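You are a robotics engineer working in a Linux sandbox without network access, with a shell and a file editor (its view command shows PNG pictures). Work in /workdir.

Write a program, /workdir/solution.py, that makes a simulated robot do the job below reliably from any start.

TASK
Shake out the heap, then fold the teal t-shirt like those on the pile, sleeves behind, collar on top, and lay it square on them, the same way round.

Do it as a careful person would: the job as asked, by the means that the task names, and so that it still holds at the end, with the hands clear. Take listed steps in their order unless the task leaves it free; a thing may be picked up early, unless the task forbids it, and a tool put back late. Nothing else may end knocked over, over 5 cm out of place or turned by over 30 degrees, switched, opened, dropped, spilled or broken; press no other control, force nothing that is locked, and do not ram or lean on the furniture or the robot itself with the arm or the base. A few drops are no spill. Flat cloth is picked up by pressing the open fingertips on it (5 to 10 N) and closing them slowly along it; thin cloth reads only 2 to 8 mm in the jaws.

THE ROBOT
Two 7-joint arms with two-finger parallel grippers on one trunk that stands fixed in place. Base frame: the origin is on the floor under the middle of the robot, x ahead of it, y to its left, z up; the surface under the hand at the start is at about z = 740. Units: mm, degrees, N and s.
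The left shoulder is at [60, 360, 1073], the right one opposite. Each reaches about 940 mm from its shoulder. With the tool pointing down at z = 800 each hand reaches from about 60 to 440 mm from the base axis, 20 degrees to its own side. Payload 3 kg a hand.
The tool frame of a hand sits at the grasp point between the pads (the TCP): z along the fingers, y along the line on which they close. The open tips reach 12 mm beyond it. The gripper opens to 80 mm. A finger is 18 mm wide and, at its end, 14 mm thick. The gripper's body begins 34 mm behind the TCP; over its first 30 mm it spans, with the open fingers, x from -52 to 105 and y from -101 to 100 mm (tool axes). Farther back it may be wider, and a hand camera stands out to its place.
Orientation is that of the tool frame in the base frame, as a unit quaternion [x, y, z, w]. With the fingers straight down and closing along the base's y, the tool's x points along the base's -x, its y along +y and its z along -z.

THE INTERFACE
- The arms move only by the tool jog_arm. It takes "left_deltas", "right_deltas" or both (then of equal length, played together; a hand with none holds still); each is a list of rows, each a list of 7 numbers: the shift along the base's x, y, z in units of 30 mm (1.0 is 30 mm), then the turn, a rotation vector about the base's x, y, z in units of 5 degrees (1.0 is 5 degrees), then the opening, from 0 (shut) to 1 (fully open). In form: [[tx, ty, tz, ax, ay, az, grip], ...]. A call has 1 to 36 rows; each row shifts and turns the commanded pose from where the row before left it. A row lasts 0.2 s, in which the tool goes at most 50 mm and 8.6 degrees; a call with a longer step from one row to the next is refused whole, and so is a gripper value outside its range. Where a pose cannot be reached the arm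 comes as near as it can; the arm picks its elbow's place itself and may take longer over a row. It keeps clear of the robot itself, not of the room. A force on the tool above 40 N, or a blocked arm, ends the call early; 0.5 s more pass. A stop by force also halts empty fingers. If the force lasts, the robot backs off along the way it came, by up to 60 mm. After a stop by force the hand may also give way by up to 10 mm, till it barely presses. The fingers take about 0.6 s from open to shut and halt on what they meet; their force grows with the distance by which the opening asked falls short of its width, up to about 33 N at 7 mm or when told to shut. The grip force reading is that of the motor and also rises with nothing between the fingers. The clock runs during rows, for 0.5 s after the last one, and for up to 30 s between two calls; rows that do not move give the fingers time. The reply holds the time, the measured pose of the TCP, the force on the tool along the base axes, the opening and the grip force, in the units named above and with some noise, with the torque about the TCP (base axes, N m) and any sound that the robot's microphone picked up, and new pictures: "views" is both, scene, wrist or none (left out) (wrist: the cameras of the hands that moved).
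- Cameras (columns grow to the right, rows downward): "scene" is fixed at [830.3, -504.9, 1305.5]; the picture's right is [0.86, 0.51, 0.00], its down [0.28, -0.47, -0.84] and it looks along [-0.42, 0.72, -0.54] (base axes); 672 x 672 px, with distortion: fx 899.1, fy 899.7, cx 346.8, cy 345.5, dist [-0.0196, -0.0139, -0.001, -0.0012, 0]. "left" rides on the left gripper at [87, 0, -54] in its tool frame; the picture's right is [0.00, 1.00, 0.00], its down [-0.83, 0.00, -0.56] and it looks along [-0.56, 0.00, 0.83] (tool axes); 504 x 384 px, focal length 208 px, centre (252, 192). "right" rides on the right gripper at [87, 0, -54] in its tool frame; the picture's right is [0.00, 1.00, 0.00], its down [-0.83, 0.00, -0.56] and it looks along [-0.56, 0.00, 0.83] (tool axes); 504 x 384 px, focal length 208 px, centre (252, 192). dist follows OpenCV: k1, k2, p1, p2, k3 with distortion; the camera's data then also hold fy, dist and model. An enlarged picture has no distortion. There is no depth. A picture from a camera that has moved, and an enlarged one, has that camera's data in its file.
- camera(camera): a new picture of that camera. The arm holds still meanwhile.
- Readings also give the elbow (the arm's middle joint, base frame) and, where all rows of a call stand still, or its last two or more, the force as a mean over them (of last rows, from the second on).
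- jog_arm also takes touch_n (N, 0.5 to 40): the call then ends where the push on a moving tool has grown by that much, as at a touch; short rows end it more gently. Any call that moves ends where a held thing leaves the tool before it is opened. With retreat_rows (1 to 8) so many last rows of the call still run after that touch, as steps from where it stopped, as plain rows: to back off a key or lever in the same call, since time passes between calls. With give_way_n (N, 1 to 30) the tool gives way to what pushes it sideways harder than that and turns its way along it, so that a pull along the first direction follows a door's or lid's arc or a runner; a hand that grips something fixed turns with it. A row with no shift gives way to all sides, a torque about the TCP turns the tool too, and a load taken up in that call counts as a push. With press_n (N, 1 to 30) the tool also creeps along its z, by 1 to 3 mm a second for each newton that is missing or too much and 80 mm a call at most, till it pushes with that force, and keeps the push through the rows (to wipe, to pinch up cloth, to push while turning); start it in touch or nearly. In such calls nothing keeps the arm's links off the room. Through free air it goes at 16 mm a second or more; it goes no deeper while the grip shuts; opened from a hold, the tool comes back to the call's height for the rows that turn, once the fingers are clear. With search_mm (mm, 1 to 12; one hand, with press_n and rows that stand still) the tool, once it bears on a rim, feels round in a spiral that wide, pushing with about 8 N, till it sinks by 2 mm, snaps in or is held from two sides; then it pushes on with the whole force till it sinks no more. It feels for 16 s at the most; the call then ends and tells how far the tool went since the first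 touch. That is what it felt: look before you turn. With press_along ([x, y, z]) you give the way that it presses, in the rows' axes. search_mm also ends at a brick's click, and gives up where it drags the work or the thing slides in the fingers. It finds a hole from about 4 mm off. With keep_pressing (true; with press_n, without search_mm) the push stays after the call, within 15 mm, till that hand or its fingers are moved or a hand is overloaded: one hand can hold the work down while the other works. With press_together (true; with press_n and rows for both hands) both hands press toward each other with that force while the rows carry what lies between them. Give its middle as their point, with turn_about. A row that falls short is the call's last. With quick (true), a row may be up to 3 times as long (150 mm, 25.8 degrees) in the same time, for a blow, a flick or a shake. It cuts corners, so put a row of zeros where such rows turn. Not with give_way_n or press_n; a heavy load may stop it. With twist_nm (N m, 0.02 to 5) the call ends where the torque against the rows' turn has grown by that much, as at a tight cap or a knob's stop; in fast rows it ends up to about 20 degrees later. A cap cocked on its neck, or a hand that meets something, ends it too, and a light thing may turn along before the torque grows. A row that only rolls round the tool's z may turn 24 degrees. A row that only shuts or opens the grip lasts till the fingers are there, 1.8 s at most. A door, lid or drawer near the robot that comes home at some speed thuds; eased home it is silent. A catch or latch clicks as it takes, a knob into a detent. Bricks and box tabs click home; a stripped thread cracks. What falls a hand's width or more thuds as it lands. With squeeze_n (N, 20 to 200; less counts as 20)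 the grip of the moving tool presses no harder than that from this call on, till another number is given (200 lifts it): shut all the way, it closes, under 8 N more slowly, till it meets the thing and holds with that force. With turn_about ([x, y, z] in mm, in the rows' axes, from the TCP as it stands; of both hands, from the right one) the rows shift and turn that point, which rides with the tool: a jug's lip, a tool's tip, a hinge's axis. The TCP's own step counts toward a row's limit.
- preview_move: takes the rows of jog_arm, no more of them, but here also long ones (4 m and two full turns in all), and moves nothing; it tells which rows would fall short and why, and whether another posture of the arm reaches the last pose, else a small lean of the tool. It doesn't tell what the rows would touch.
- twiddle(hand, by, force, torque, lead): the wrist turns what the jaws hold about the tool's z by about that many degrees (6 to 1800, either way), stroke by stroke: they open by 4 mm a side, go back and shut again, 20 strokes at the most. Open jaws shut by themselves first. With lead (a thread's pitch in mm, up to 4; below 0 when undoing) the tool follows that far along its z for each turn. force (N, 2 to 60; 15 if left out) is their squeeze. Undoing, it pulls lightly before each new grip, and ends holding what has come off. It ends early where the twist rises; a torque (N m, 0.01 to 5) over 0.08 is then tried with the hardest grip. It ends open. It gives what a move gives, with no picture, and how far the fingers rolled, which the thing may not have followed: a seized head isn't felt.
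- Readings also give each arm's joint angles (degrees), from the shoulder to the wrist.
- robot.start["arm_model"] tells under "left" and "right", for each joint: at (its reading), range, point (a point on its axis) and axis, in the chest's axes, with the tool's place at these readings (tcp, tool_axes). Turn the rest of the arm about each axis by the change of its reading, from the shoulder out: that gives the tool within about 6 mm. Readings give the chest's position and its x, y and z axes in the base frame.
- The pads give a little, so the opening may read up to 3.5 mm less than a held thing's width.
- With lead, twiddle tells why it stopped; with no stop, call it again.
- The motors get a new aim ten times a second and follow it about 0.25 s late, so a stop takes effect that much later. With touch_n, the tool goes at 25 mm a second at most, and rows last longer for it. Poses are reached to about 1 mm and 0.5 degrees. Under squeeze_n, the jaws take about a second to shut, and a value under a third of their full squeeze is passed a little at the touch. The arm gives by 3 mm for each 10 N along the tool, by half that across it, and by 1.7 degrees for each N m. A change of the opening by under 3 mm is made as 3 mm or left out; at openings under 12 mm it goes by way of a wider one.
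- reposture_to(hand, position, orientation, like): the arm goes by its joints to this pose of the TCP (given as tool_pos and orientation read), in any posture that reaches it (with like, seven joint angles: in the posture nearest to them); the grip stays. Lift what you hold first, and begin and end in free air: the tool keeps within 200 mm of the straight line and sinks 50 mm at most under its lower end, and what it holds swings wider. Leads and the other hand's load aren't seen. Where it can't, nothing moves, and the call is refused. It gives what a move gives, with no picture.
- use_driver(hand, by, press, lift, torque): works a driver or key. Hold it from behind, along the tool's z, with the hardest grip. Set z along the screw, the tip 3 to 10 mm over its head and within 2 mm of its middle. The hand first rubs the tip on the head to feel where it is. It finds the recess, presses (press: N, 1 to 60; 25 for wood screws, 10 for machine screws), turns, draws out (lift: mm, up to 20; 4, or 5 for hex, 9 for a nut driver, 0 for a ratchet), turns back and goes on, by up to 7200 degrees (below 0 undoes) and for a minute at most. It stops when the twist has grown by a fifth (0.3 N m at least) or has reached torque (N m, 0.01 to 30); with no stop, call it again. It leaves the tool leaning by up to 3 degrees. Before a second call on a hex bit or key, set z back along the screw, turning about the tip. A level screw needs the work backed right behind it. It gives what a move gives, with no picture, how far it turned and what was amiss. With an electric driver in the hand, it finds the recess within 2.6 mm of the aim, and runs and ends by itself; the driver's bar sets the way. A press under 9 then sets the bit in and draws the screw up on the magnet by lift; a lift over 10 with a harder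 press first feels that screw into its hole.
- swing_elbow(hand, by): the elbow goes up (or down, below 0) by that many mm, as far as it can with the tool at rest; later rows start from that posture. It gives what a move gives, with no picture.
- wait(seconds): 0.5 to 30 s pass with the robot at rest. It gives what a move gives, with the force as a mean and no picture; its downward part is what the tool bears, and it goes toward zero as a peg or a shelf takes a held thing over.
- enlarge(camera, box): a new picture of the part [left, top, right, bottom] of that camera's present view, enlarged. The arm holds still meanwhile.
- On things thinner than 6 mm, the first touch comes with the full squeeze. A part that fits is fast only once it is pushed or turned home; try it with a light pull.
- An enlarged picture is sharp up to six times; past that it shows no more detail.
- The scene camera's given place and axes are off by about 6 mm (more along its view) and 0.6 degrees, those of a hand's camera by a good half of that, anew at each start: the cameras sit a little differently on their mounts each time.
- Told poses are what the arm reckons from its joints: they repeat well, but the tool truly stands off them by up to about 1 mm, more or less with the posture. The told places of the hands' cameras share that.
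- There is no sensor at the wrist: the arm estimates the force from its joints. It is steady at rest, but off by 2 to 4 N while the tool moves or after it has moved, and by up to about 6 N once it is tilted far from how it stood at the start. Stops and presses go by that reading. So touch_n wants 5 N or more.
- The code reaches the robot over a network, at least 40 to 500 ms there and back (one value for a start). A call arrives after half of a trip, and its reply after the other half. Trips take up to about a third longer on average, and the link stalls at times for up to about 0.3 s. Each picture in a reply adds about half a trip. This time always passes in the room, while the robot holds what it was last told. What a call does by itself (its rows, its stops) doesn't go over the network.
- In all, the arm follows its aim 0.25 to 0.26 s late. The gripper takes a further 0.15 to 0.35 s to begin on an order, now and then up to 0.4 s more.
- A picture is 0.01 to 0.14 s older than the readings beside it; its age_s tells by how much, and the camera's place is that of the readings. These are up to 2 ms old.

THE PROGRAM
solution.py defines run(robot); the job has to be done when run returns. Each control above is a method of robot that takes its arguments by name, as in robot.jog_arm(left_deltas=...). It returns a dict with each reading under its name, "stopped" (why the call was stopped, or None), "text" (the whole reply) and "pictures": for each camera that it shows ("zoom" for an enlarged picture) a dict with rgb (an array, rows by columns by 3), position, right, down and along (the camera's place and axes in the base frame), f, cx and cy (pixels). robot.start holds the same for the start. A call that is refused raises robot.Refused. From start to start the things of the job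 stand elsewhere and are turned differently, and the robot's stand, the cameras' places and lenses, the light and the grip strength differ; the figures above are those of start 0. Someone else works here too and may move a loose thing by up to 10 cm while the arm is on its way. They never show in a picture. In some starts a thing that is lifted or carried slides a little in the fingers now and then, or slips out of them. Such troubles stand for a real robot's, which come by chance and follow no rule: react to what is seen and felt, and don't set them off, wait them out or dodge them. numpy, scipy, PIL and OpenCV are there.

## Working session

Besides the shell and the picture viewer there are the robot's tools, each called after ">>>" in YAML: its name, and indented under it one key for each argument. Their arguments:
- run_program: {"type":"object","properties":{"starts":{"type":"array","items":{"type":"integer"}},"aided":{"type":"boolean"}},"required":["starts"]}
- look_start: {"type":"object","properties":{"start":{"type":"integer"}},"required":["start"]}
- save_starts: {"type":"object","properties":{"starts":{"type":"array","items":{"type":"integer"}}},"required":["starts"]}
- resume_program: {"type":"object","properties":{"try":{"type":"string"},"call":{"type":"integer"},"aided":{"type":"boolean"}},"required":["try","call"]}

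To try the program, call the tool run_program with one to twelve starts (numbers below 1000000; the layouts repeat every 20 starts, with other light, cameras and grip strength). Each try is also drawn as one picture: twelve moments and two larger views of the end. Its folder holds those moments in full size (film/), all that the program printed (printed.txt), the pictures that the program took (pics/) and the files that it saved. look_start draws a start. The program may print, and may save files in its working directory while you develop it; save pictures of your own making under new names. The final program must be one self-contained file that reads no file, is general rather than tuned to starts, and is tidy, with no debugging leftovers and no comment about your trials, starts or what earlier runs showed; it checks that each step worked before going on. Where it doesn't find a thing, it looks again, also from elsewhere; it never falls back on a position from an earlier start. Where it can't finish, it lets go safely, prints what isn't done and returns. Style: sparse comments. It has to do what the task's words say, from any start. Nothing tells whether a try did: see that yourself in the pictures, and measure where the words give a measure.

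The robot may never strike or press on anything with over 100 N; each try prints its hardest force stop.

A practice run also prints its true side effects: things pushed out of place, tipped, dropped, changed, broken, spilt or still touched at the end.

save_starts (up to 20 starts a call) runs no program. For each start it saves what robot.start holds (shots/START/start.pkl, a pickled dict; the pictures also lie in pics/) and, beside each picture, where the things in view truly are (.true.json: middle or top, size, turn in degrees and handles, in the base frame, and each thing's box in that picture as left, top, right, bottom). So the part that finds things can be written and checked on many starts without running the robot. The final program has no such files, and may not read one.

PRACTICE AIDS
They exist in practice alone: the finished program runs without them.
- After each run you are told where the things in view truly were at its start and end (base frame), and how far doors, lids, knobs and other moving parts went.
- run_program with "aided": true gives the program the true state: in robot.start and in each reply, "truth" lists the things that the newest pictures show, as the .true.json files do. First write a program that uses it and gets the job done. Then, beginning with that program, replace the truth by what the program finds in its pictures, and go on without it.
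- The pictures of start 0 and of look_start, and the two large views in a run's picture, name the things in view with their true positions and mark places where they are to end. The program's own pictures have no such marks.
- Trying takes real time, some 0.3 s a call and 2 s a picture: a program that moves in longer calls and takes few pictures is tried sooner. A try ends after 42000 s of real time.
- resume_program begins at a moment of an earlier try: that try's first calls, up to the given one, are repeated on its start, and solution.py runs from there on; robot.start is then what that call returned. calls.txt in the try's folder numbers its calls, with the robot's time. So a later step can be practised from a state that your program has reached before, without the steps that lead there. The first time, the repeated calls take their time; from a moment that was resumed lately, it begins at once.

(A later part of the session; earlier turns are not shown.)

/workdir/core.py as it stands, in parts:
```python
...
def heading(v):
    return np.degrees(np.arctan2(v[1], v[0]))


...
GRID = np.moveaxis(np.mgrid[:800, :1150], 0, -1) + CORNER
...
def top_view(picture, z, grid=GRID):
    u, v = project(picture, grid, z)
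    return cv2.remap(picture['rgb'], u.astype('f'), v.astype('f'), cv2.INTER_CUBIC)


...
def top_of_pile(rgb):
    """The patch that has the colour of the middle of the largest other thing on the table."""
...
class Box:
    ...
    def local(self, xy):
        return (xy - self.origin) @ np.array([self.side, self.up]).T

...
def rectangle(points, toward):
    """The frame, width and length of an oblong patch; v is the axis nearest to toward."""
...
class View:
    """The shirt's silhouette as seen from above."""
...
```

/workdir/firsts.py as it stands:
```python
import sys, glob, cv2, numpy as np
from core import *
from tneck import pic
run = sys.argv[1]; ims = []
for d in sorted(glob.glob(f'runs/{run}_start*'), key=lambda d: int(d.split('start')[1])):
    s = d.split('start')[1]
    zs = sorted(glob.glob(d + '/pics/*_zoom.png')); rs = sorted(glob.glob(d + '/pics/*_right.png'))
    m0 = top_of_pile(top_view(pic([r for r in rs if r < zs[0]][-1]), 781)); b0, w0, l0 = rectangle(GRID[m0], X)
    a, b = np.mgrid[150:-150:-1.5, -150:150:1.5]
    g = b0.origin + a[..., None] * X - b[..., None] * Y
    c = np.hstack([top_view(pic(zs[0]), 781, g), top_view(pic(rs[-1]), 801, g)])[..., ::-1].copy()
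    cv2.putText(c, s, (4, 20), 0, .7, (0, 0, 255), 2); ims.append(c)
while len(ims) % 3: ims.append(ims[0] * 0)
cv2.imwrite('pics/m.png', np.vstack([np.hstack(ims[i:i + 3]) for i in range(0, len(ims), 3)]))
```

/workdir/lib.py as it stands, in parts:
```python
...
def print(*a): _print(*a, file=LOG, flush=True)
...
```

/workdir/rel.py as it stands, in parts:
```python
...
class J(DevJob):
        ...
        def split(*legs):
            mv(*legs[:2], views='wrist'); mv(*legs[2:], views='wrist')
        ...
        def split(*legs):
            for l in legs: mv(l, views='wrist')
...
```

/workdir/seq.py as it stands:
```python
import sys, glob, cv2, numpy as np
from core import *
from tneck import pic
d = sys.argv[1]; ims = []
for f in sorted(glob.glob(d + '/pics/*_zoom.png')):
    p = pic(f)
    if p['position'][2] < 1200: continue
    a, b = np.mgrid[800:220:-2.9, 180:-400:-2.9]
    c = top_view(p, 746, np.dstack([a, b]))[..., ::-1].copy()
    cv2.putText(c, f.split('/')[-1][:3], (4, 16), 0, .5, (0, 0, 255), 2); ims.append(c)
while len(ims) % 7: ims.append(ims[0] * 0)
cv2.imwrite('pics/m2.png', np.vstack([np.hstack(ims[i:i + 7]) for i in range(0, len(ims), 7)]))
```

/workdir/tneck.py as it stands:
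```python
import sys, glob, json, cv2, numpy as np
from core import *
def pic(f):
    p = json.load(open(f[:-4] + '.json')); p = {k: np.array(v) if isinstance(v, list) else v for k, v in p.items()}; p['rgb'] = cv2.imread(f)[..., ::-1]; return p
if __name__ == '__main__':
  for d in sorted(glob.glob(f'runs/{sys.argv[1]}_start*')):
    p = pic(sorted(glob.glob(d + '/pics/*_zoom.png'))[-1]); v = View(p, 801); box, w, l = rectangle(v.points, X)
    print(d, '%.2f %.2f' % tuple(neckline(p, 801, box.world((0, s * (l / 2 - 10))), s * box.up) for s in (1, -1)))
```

>>> run_program:
  starts: [132,133,134,135,136,137,138,139,140,147,149,151]

```text
start 132: the program ran to its end; ended at 386 s after 158 calls; force stops 0; side effects: none; picture: runs/041_start132/film.png
truly, at the start (base frame, mm): teal t-shirt middle [493.0, -141.0, 772.0], its own corners (two of the hem, then the upper outer ends) [[414.0, -145.0, 741.0], [486.0, -137.0, 741.0], [542.0, -239.0, 741.0], [438.0, -64.0, 741.0]], the middle of its top edge [577.0, -163.0, 745.0], 20% lying open; folded orange t-shirt middle [434.0, -534.0, 779.0], turned -88.0 degrees; folded yellow t-shirt middle [439.0, -527.0, 758.0], turned -90.0 degrees; beige laundry board middle [439.0, -529.0, 744.0], turned -89.0 degrees
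truly, at the end (base frame, mm): teal t-shirt middle [414.0, -533.0, 803.0], its own corners (two of the hem, then the upper outer ends) [[500.0, -510.0, 795.0], [490.0, -561.0, 796.0], [452.0, -589.0, 804.0], [452.0, -471.0, 805.0]], the middle of its top edge [540.0, -538.0, 791.0], 28% lying open
Letting go to look again: move stopped: stopped in row 6 (left hand): the held thing left the tool; the commanded pose is now the measured one.
The shirt lies folded on the pile.

start 133: the program ran to its end; ended at 338 s after 134 calls; force stops 0; side effects: none; picture: runs/041_start133/film.png
truly, at the start (base frame, mm): teal t-shirt middle [487.0, -159.0, 772.0], its own corners (two of the hem, then the upper outer ends) [[566.0, -155.0, 741.0], [494.0, -163.0, 741.0], [438.0, -61.0, 741.0], [542.0, -236.0, 741.0]], the middle of its top edge [403.0, -137.0, 745.0], 20% lying open
truly, at the end (base frame, mm): teal t-shirt middle [464.0, -574.0, 804.0], its own corners (two of the hem, then the upper outer ends) [[545.0, -519.0, 795.0], [535.0, -610.0, 803.0], [491.0, -629.0, 798.0], [461.0, -528.0, 812.0]], the middle of its top edge [589.0, -556.0, 791.0], 30% lying open
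The shirt lies folded on the pile.

start 134: the program ran to its end; ended at 340 s after 148 calls; force stops 0; side effects: none; picture: runs/041_start134/film.png
truly, at the start (base frame, mm): teal t-shirt middle [493.0, -141.0, 772.0], its own corners (two of the hem, then the upper outer ends) [[414.0, -145.0, 741.0], [486.0, -137.0, 741.0], [542.0, -239.0, 741.0], [438.0, -64.0, 741.0]], the middle of its top edge [577.0, -163.0, 745.0], 20% lying open; folded orange t-shirt middle [469.0, -548.0, 779.0], turned -67.0 degrees; folded yellow t-shirt middle [472.0, -540.0, 758.0], turned -70.0 degrees; beige laundry board middle [472.0, -541.0, 744.0], turned -68.0 degrees
truly, at the end (base frame, mm): teal t-shirt middle [474.0, -552.0, 804.0], its own corners (two of the hem, then the upper outer ends) [[541.0, -464.0, 794.0], [552.0, -572.0, 799.0], [511.0, -597.0, 810.0], [477.0, -524.0, 801.0]], the middle of its top edge [597.0, -523.0, 791.0], 30% lying open
The shirt lies folded on the pile.

start 135: the program ran to its end; ended at 340 s after 140 calls; force stops 0; side effects: none; picture: runs/041_start135/film.png
truly, at the start (base frame, mm): teal t-shirt middle [487.0, -159.0, 772.0], its own corners (two of the hem, then the upper outer ends) [[566.0, -155.0, 741.0], [494.0, -163.0, 741.0], [438.0, -61.0, 741.0], [542.0, -236.0, 741.0]], the middle of its top edge [403.0, -137.0, 745.0], 20% lying open; folded orange t-shirt middle [484.0, -522.0, 779.0], turned -105.0 degrees; folded yellow t-shirt middle [491.0, -518.0, 758.0], turned -108.0 degrees; beige laundry board middle [491.0, -519.0, 744.0], turned -106.0 degrees
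truly, at the end (base frame, mm): teal t-shirt middle [462.0, -518.0, 805.0], its own corners (two of the hem, then the upper outer ends) [[558.0, -487.0, 796.0], [539.0, -567.0, 795.0], [484.0, -585.0, 801.0], [470.0, -471.0, 806.0]], the middle of its top edge [585.0, -509.0, 791.0], 29% lying open
The shirt lies folded on the pile.

start 136: the program ran to its end; ended at 700 s after 251 calls; force stops 0; side effects: none; picture: runs/041_start136/film.png
truly, at the start (base frame, mm): teal t-shirt middle [493.0, -141.0, 772.0], its own corners (two of the hem, then the upper outer ends) [[414.0, -145.0, 741.0], [486.0, -137.0, 741.0], [542.0, -239.0, 741.0], [438.0, -64.0, 741.0]], the middle of its top edge [577.0, -163.0, 745.0], 20% lying open; folded orange t-shirt middle [454.0, -467.0, 779.0], turned -91.0 degrees; folded yellow t-shirt middle [460.0, -461.0, 758.0], turned -94.0 degrees; beige laundry board middle [459.0, -463.0, 744.0], turned -92.0 degrees
truly, at the end (base frame, mm): teal t-shirt middle [449.0, -474.0, 804.0], its own corners (two of the hem, then the upper outer ends) [[538.0, -437.0, 793.0], [506.0, -525.0, 796.0], [492.0, -551.0, 807.0], [501.0, -413.0, 800.0]], the middle of its top edge [569.0, -492.0, 780.0], 30% lying open
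The shirt lies folded on the pile.

start 137: the program ran to its end; ended at 332 s after 139 calls; force stops 0; side effects: none; picture: runs/041_start137/film.png
truly, at the start (base frame, mm): teal t-shirt middle [493.0, -141.0, 772.0], its own corners (two of the hem, then the upper outer ends) [[414.0, -145.0, 741.0], [486.0, -137.0, 741.0], [542.0, -239.0, 741.0], [438.0, -64.0, 741.0]], the middle of its top edge [577.0, -163.0, 745.0], 20% lying open
truly, at the end (base frame, mm): teal t-shirt middle [447.0, -614.0, 803.0], its own corners (two of the hem, then the upper outer ends) [[527.0, -578.0, 797.0], [519.0, -649.0, 794.0], [469.0, -666.0, 807.0], [472.0, -552.0, 809.0]], the middle of its top edge [573.0, -628.0, 785.0], 29% lying open
The shirt lies folded on the pile.

start 138: the program ran to its end; ended at 359 s after 135 calls; force stops 0; side effects: none; picture: runs/041_start138/film.png
truly, at the start (base frame, mm): teal t-shirt middle [487.0, -159.0, 772.0], its own corners (two of the hem, then the upper outer ends) [[566.0, -155.0, 741.0], [494.0, -163.0, 741.0], [438.0, -61.0, 741.0], [542.0, -236.0, 741.0]], the middle of its top edge [403.0, -137.0, 745.0], 20% lying open; folded orange t-shirt middle [483.0, -612.0, 779.0], turned -112.0 degrees
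truly, at the end (base frame, mm): teal t-shirt middle [475.0, -614.0, 804.0], its own corners (two of the hem, then the upper outer ends) [[569.0, -592.0, 795.0], [531.0, -675.0, 796.0], [470.0, -679.0, 802.0], [518.0, -558.0, 801.0]], the middle of its top edge [595.0, -646.0, 780.0], 29% lying open
The shirt lies folded on the pile.

start 139: the program ran to its end; ended at 319 s after 134 calls; force stops 0; side effects: none; picture: runs/041_start139/film.png
truly, at the start (base frame, mm): teal t-shirt middle [493.0, -141.0, 772.0], its own corners (two of the hem, then the upper outer ends) [[414.0, -145.0, 741.0], [486.0, -137.0, 741.0], [542.0, -239.0, 741.0], [438.0, -64.0, 741.0]], the middle of its top edge [577.0, -163.0, 745.0], 20% lying open; folded orange t-shirt middle [466.0, -568.0, 779.0], turned -91.0 degrees
truly, at the end (base frame, mm): teal t-shirt middle [452.0, -569.0, 804.0], its own corners (two of the hem, then the upper outer ends) [[531.0, -511.0, 793.0], [534.0, -609.0, 793.0], [481.0, -634.0, 810.0], [475.0, -524.0, 803.0]], the middle of its top edge [580.0, -574.0, 791.0], 29% lying open; foam whipper leaflet middle [994.0, 430.0, 1193.0], turned -90.0 degrees
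The shirt lies folded on the pile.

start 140: the program ran to its end; ended at 324 s after 135 calls; force stops 0; side effects: none; picture: runs/041_start140/film.png
truly, at the start (base frame, mm): teal t-shirt middle [487.0, -159.0, 772.0], its own corners (two of the hem, then the upper outer ends) [[566.0, -154.0, 741.0], [494.0, -163.0, 741.0], [438.0, -61.0, 741.0], [542.0, -236.0, 741.0]], the middle of its top edge [403.0, -137.0, 745.0], 20% lying open
truly, at the end (base frame, mm): teal t-shirt middle [464.0, -577.0, 804.0], its own corners (two of the hem, then the upper outer ends) [[538.0, -507.0, 795.0], [550.0, -577.0, 798.0], [505.0, -633.0, 803.0], [463.0, -520.0, 809.0]], the middle of its top edge [577.0, -537.0, 791.0], 29% lying open
The shirt lies folded on the pile.

start 147: the program ran to its end; ended at 383 s after 143 calls; force stops 0; side effects: none; picture: runs/041_start147/film.png
truly, at the start (base frame, mm): teal t-shirt middle [487.0, -159.0, 772.0], its own corners (two of the hem, then the upper outer ends) [[566.0, -155.0, 741.0], [494.0, -163.0, 741.0], [438.0, -61.0, 741.0], [542.0, -236.0, 741.0]], the middle of its top edge [403.0, -137.0, 745.0], 20% lying open; folded orange t-shirt middle [463.0, -486.0, 779.0], turned -113.0 degrees; folded yellow t-shirt middle [471.0, -482.0, 758.0], turned -116.0 degrees; beige laundry board middle [470.0, -484.0, 744.0], turned -114.0 degrees
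truly, at the end (base frame, mm): teal t-shirt middle [449.0, -485.0, 804.0], its own corners (two of the hem, then the upper outer ends) [[536.0, -458.0, 794.0], [522.0, -531.0, 798.0], [490.0, -561.0, 806.0], [466.0, -447.0, 799.0]], the middle of its top edge [573.0, -501.0, 790.0], 30% lying open
The shirt lies folded on the pile.

start 149: the program ran to its end; ended at 390 s after 144 calls; force stops 0; side effects: none; picture: runs/041_start149/film.png
truly, at the start (base frame, mm): teal t-shirt middle [493.0, -141.0, 772.0], its own corners (two of the hem, then the upper outer ends) [[414.0, -145.0, 741.0], [486.0, -137.0, 741.0], [542.0, -239.0, 741.0], [438.0, -64.0, 741.0]], the middle of its top edge [577.0, -163.0, 745.0], 20% lying open; folded orange t-shirt middle [467.0, -484.0, 779.0], turned -101.0 degrees; folded yellow t-shirt middle [473.0, -479.0, 758.0], turned -104.0 degrees; beige laundry board middle [473.0, -481.0, 744.0], turned -103.0 degrees
truly, at the end (base frame, mm): teal t-shirt middle [460.0, -489.0, 803.0], its own corners (two of the hem, then the upper outer ends) [[547.0, -465.0, 795.0], [524.0, -532.0, 804.0], [502.0, -556.0, 808.0], [507.0, -436.0, 801.0]], the middle of its top edge [581.0, -510.0, 789.0], 29% lying open
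The shirt lies folded on the pile.

start 151: the program ran to its end; ended at 360 s after 145 calls; force stops 0; side effects: none; picture: runs/041_start151/film.png
truly, at the start (base frame, mm): teal t-shirt middle [493.0, -141.0, 772.0], its own corners (two of the hem, then the upper outer ends) [[414.0, -145.0, 741.0], [486.0, -137.0, 741.0], [542.0, -239.0, 741.0], [438.0, -64.0, 741.0]], the middle of its top edge [577.0, -163.0, 745.0], 20% lying open; folded orange t-shirt middle [454.0, -549.0, 779.0], turned -67.0 degrees; folded yellow t-shirt middle [457.0, -541.0, 758.0], turned -70.0 degrees; beige laundry board middle [457.0, -543.0, 744.0], turned -69.0 degrees
truly, at the end (base frame, mm): teal t-shirt middle [461.0, -546.0, 805.0], its own corners (two of the hem, then the upper outer ends) [[522.0, -456.0, 800.0], [560.0, -550.0, 802.0], [481.0, -603.0, 818.0], [481.0, -452.0, 802.0]], the middle of its top edge [570.0, -515.0, 791.0], 28% lying open
The shirt lies folded on the pile.
```

```bash
cd /workdir && python3 meas.py 041 && cp pics/m.png pics/m_meas.png && python3 firsts.py 041 && python3 seq.py runs/041_start136
```

```text
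132 pile0 (429,-534) 3 deg 187x228 | teal 183x232 stick 2 | end (426,-533) -2 deg; moved 3 turned -5
133 pile0 (483,-576) 2 deg 193x233 | teal 190x242 stick 4 | end (473,-571) 5 deg; moved 11 turned 2
134 pile0 (463,-550) 24 deg 188x227 | teal 194x236 stick 2 | end (479,-547) 17 deg; moved 16 turned -7
135 pile0 (480,-521) -14 deg 191x233 | teal 194x236 stick 1 | end (473,-518) -3 deg; moved 7 turned 11
136 pile0 (454,-472) 0 deg 187x229 | teal 193x231 stick 1 | end (456,-481) -6 deg; moved 9 turned -6
137 pile0 (466,-609) 2 deg 186x226 | teal 180x230 stick 2 | end (458,-612) -4 deg; moved 8 turned -7
138 pile0 (483,-611) -21 deg 188x228 | teal 187x233 stick 2 | end (484,-614) -14 deg; moved 4 turned 7
139 pile0 (463,-568) 0 deg 187x227 | teal 180x237 stick 5 | end (466,-566) 3 deg; moved 2 turned 3
140 pile0 (456,-573) 17 deg 188x228 | teal 191x226 stick 1 | end (472,-580) 19 deg; moved 17 turned 2
147 pile0 (460,-485) -22 deg 188x228 | teal 189x237 stick 1 | end (458,-484) -7 deg; moved 2 turned 15
149 pile0 (463,-486) -10 deg 187x228 | teal 184x230 stick 4 | end (467,-493) -8 deg; moved 8 turned 2
151 pile0 (445,-548) 23 deg 185x225 | teal 184x219 stick 3 | end (462,-540) 22 deg; moved 19 turned -2
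```

View /workdir/pics/m_meas.png

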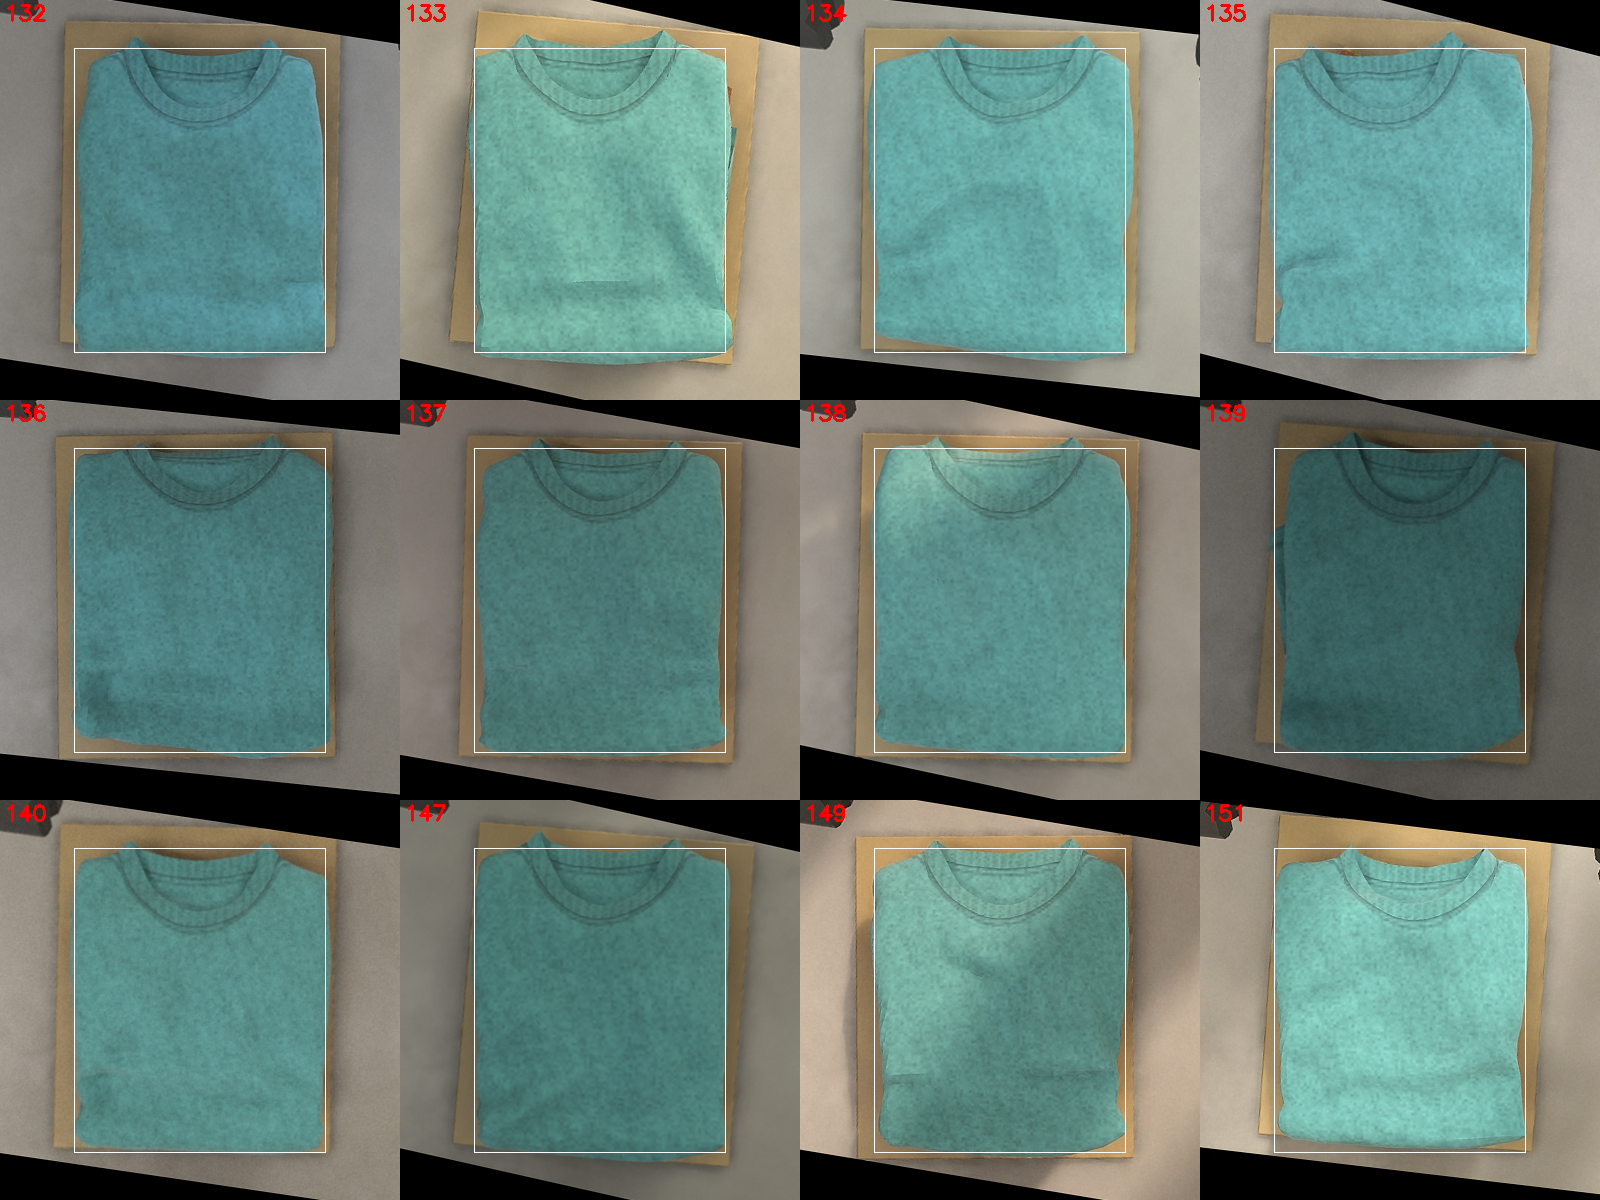

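View /workdir/pics/m.png

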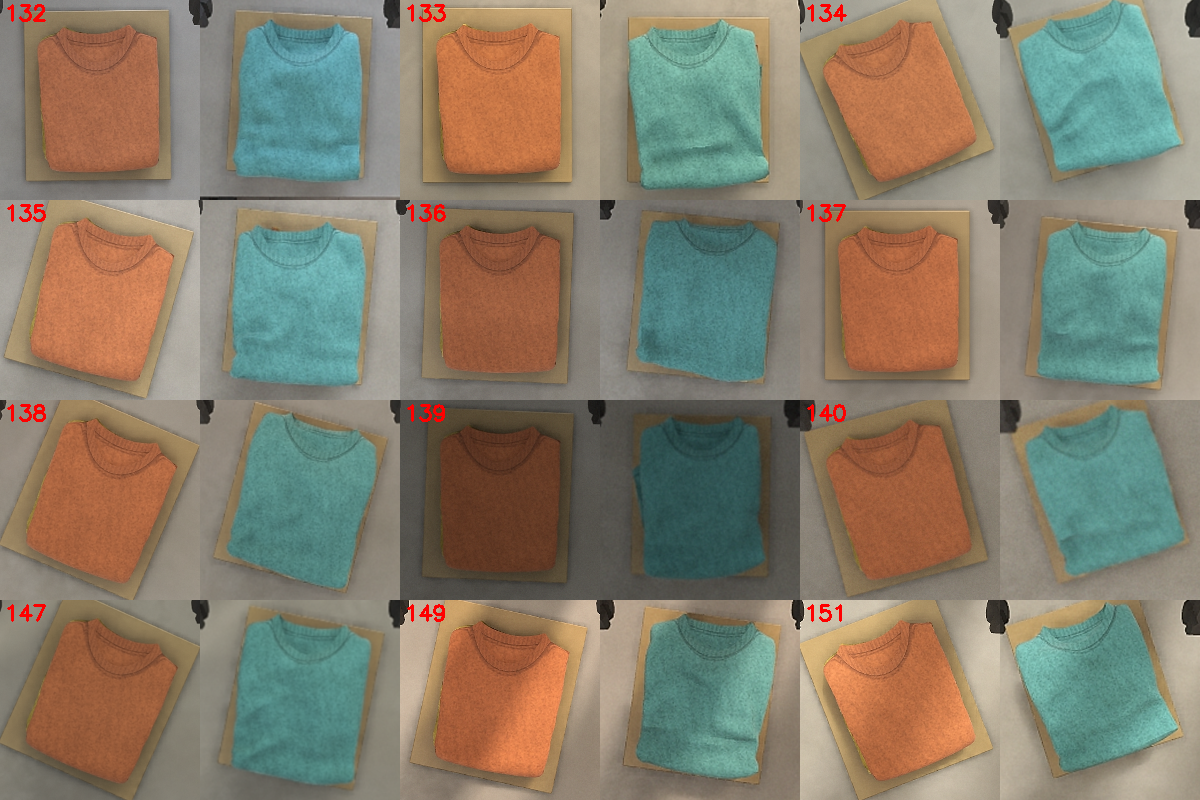

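View /workdir/pics/m2.png

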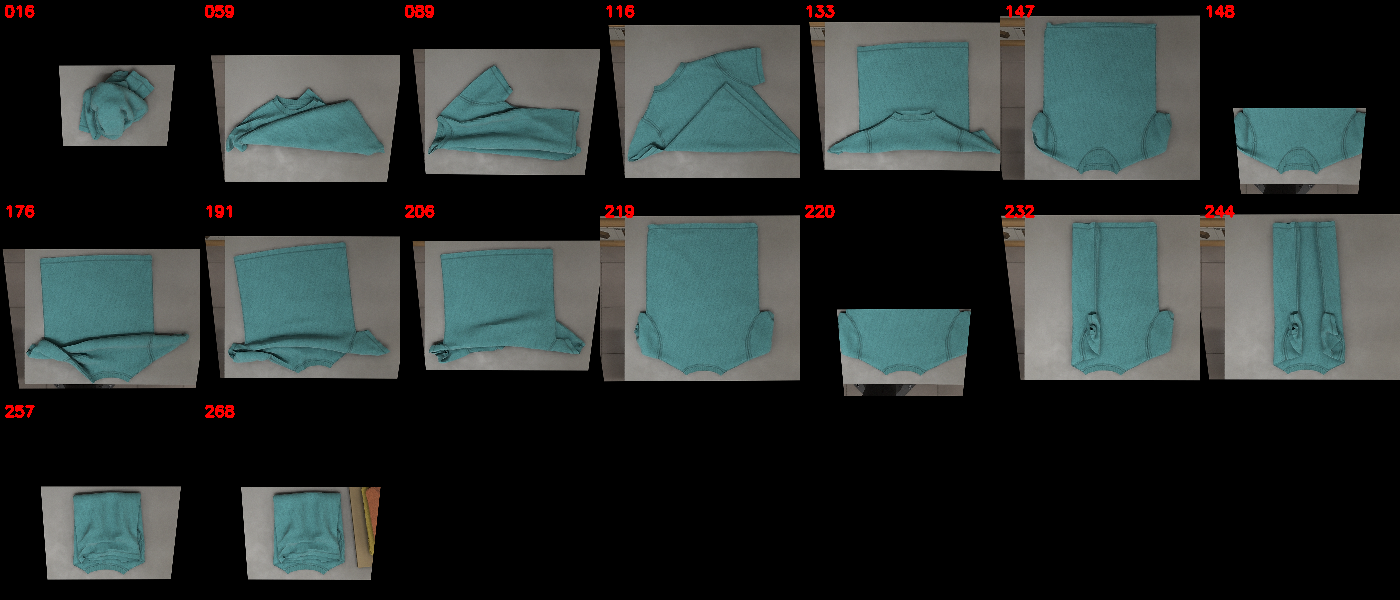

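```bash
cd /workdir && cat > edges.py <<'EOF'
import sys, glob, cv2, numpy as np
from core import *
from tneck import pic
for d in sorted(glob.glob('runs/04[01]_start*'), key=lambda d: int(d.split('start')[1])):
    zs = sorted(glob.glob(d + '/pics/*_zoom.png'))
    rs = [r for r in sorted(glob.glob(d + '/pics/*_right.png')) if r < zs[-2]]
    for r in rs[::-1]:
        p = pic(r)
        if abs(p['position'][2] - 1160) < 4 and p['along'][2] < -0.99:
            m = top_of_pile(top_view(p, 781))
            if m.sum() > 15000: break
    b, w, l = rectangle(GRID[m], X)
    v = View(pic(zs[-2]), 801); box, tw, tl = rectangle(v.points, X)
    uv = b.local(v.points); e = np.array([uv.min(0), uv.max(0)]) - np.outer([-.5, .5], (189, 229))
    print(d[-3:], 'edge offsets', e.ravel().round(), 'worst %.0f' % np.abs(e).max(), 'turn %.0f' % (heading(box.up) - heading(b.up)),
          'size diff %.0f %.0f' % (tw - 189, tl - 229), 'max stick %.0f' % (np.abs(box.local(v.points)[:, 0]).max() - tw / 2))
EOF
python3 edges.py; python3 seq.py runs/040_start125; cp pics/m2.png pics/a.png; python3 seq.py runs/041_start132; python3 -c "
import cv2, numpy as np
cv2.imwrite('pics/m2.png', np.vstack([cv2.imread('pics/a.png'), cv2.imread('pics/m2.png')]))"; md5sum solution.py runs/040_start120/solution.py runs/041_start151/solution.py
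```

```text
120 edge offsets [ -5. -10.  11.  10.] worst 11 turn -4 size diff 4 5 max stick 3
121 edge offsets [-4. -6.  2.  8.] worst 8 turn -2 size diff 0 5 max stick 2
122 edge offsets [-9. -9.  1. 13.] worst 13 turn 0 size diff 5 13 max stick 3
123 edge offsets [-3. -1.  1. 10.] worst 10 turn -1 size diff -4 2 max stick 3
124 edge offsets [-10.   5.  -5.   5.] worst 10 turn 2 size diff -7 -5 max stick 6
125 edge offsets [-7. -1.  9.  4.] worst 9 turn -3 size diff 2 -7 max stick 2
126 edge offsets [ 1.  1. -6.  6.] worst 6 turn -2 size diff -12 -0 max stick 3
127 edge offsets [ 2. -7.  0.  2.] worst 7 turn -2 size diff -9 3 max stick 2
128 edge offsets [ -7. -14.   0.  -3.] worst 14 turn 0 size diff -3 3 max stick 6
129 edge offsets [-6. -1.  7. 13.] worst 13 turn -1 size diff 5 5 max stick 5
130 edge offsets [ -8. -12.   8.   9.] worst 12 turn -0 size diff 9 13 max stick 3
131 edge offsets [-6. -3. -5.  9.] worst 9 turn 1 size diff -4 3 max stick 4
132 edge offsets [-7. -9. -5.  3.] worst 9 turn -1 size diff -6 3 max stick 5
133 edge offsets [-14. -10.   2.  12.] worst 14 turn 3 size diff 1 13 max stick 7
134 edge offsets [-8. -6.  2. 10.] worst 10 turn -1 size diff 5 7 max stick 3
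135 edge offsets [-9. -9. -2.  7.] worst 9 turn 0 size diff 5 7 max stick 1
136 edge offsets [-6. -2.  6.  8.] worst 8 turn -3 size diff 4 2 max stick 2
137 edge offsets [-2.  4. -5. 12.] worst 12 turn -0 size diff -9 1 max stick 4
138 edge offsets [-3.  1.  2. 13.] worst 13 turn -1 size diff -2 4 max stick 3
139 edge offsets [-12.  -5.  -5.  11.] worst 12 turn 2 size diff -9 8 max stick 8
140 edge offsets [-3. -2.  3.  4.] worst 4 turn -1 size diff 2 -3 max stick 2
147 edge offsets [-9. -2. -3. 12.] worst 12 turn 3 size diff 0 8 max stick 2
149 edge offsets [-0.  2.  4. 11.] worst 11 turn -3 size diff -5 1 max stick 5
151 edge offsets [-10.  -2.  -7.  -6.] worst 10 turn 1 size diff -5 -10 max stick 4
951c165b890637ac1c7bc2ee64a7558f  solution.py
951c165b890637ac1c7bc2ee64a7558f  runs/040_start120/solution.py
951c165b890637ac1c7bc2ee64a7558f  runs/041_start151/solution.py
```

View /workdir/pics/m2.png

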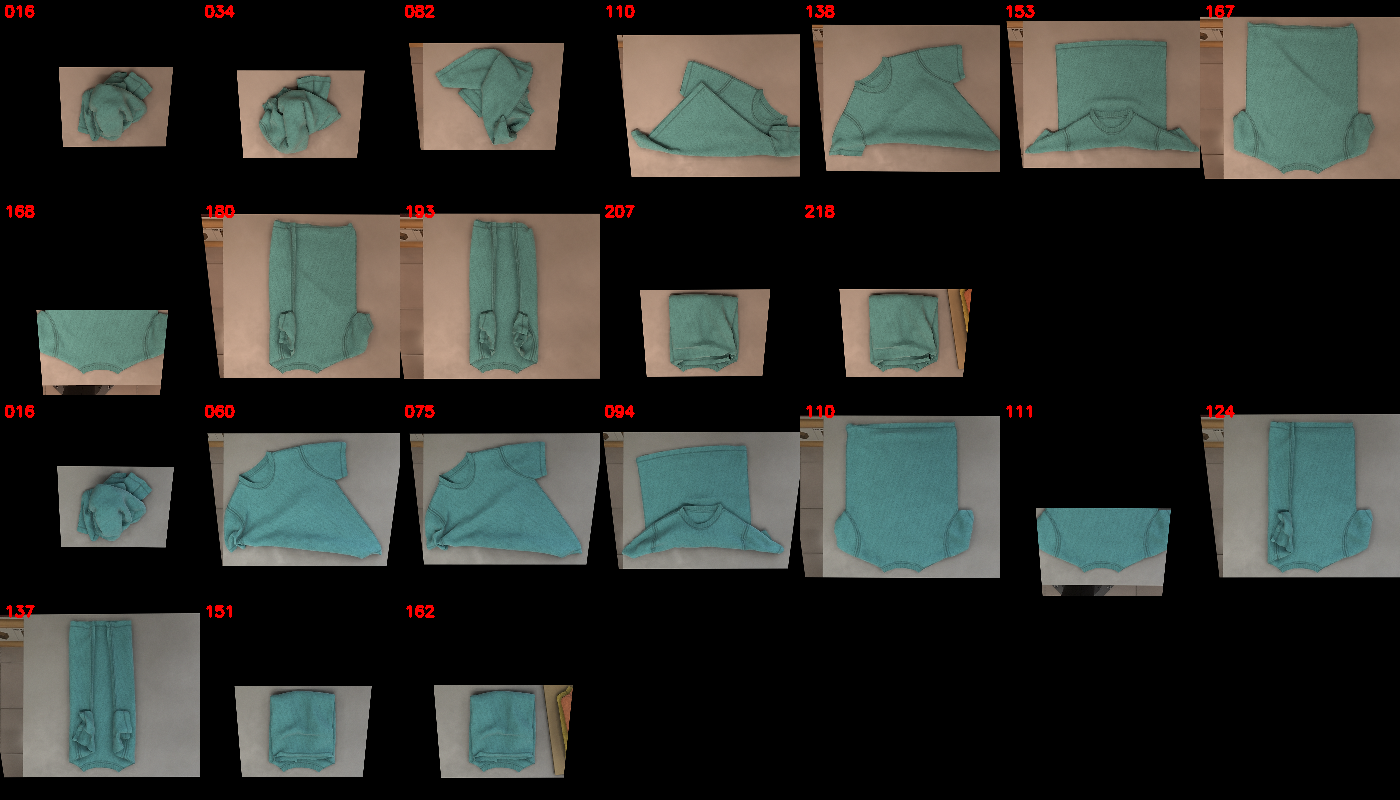

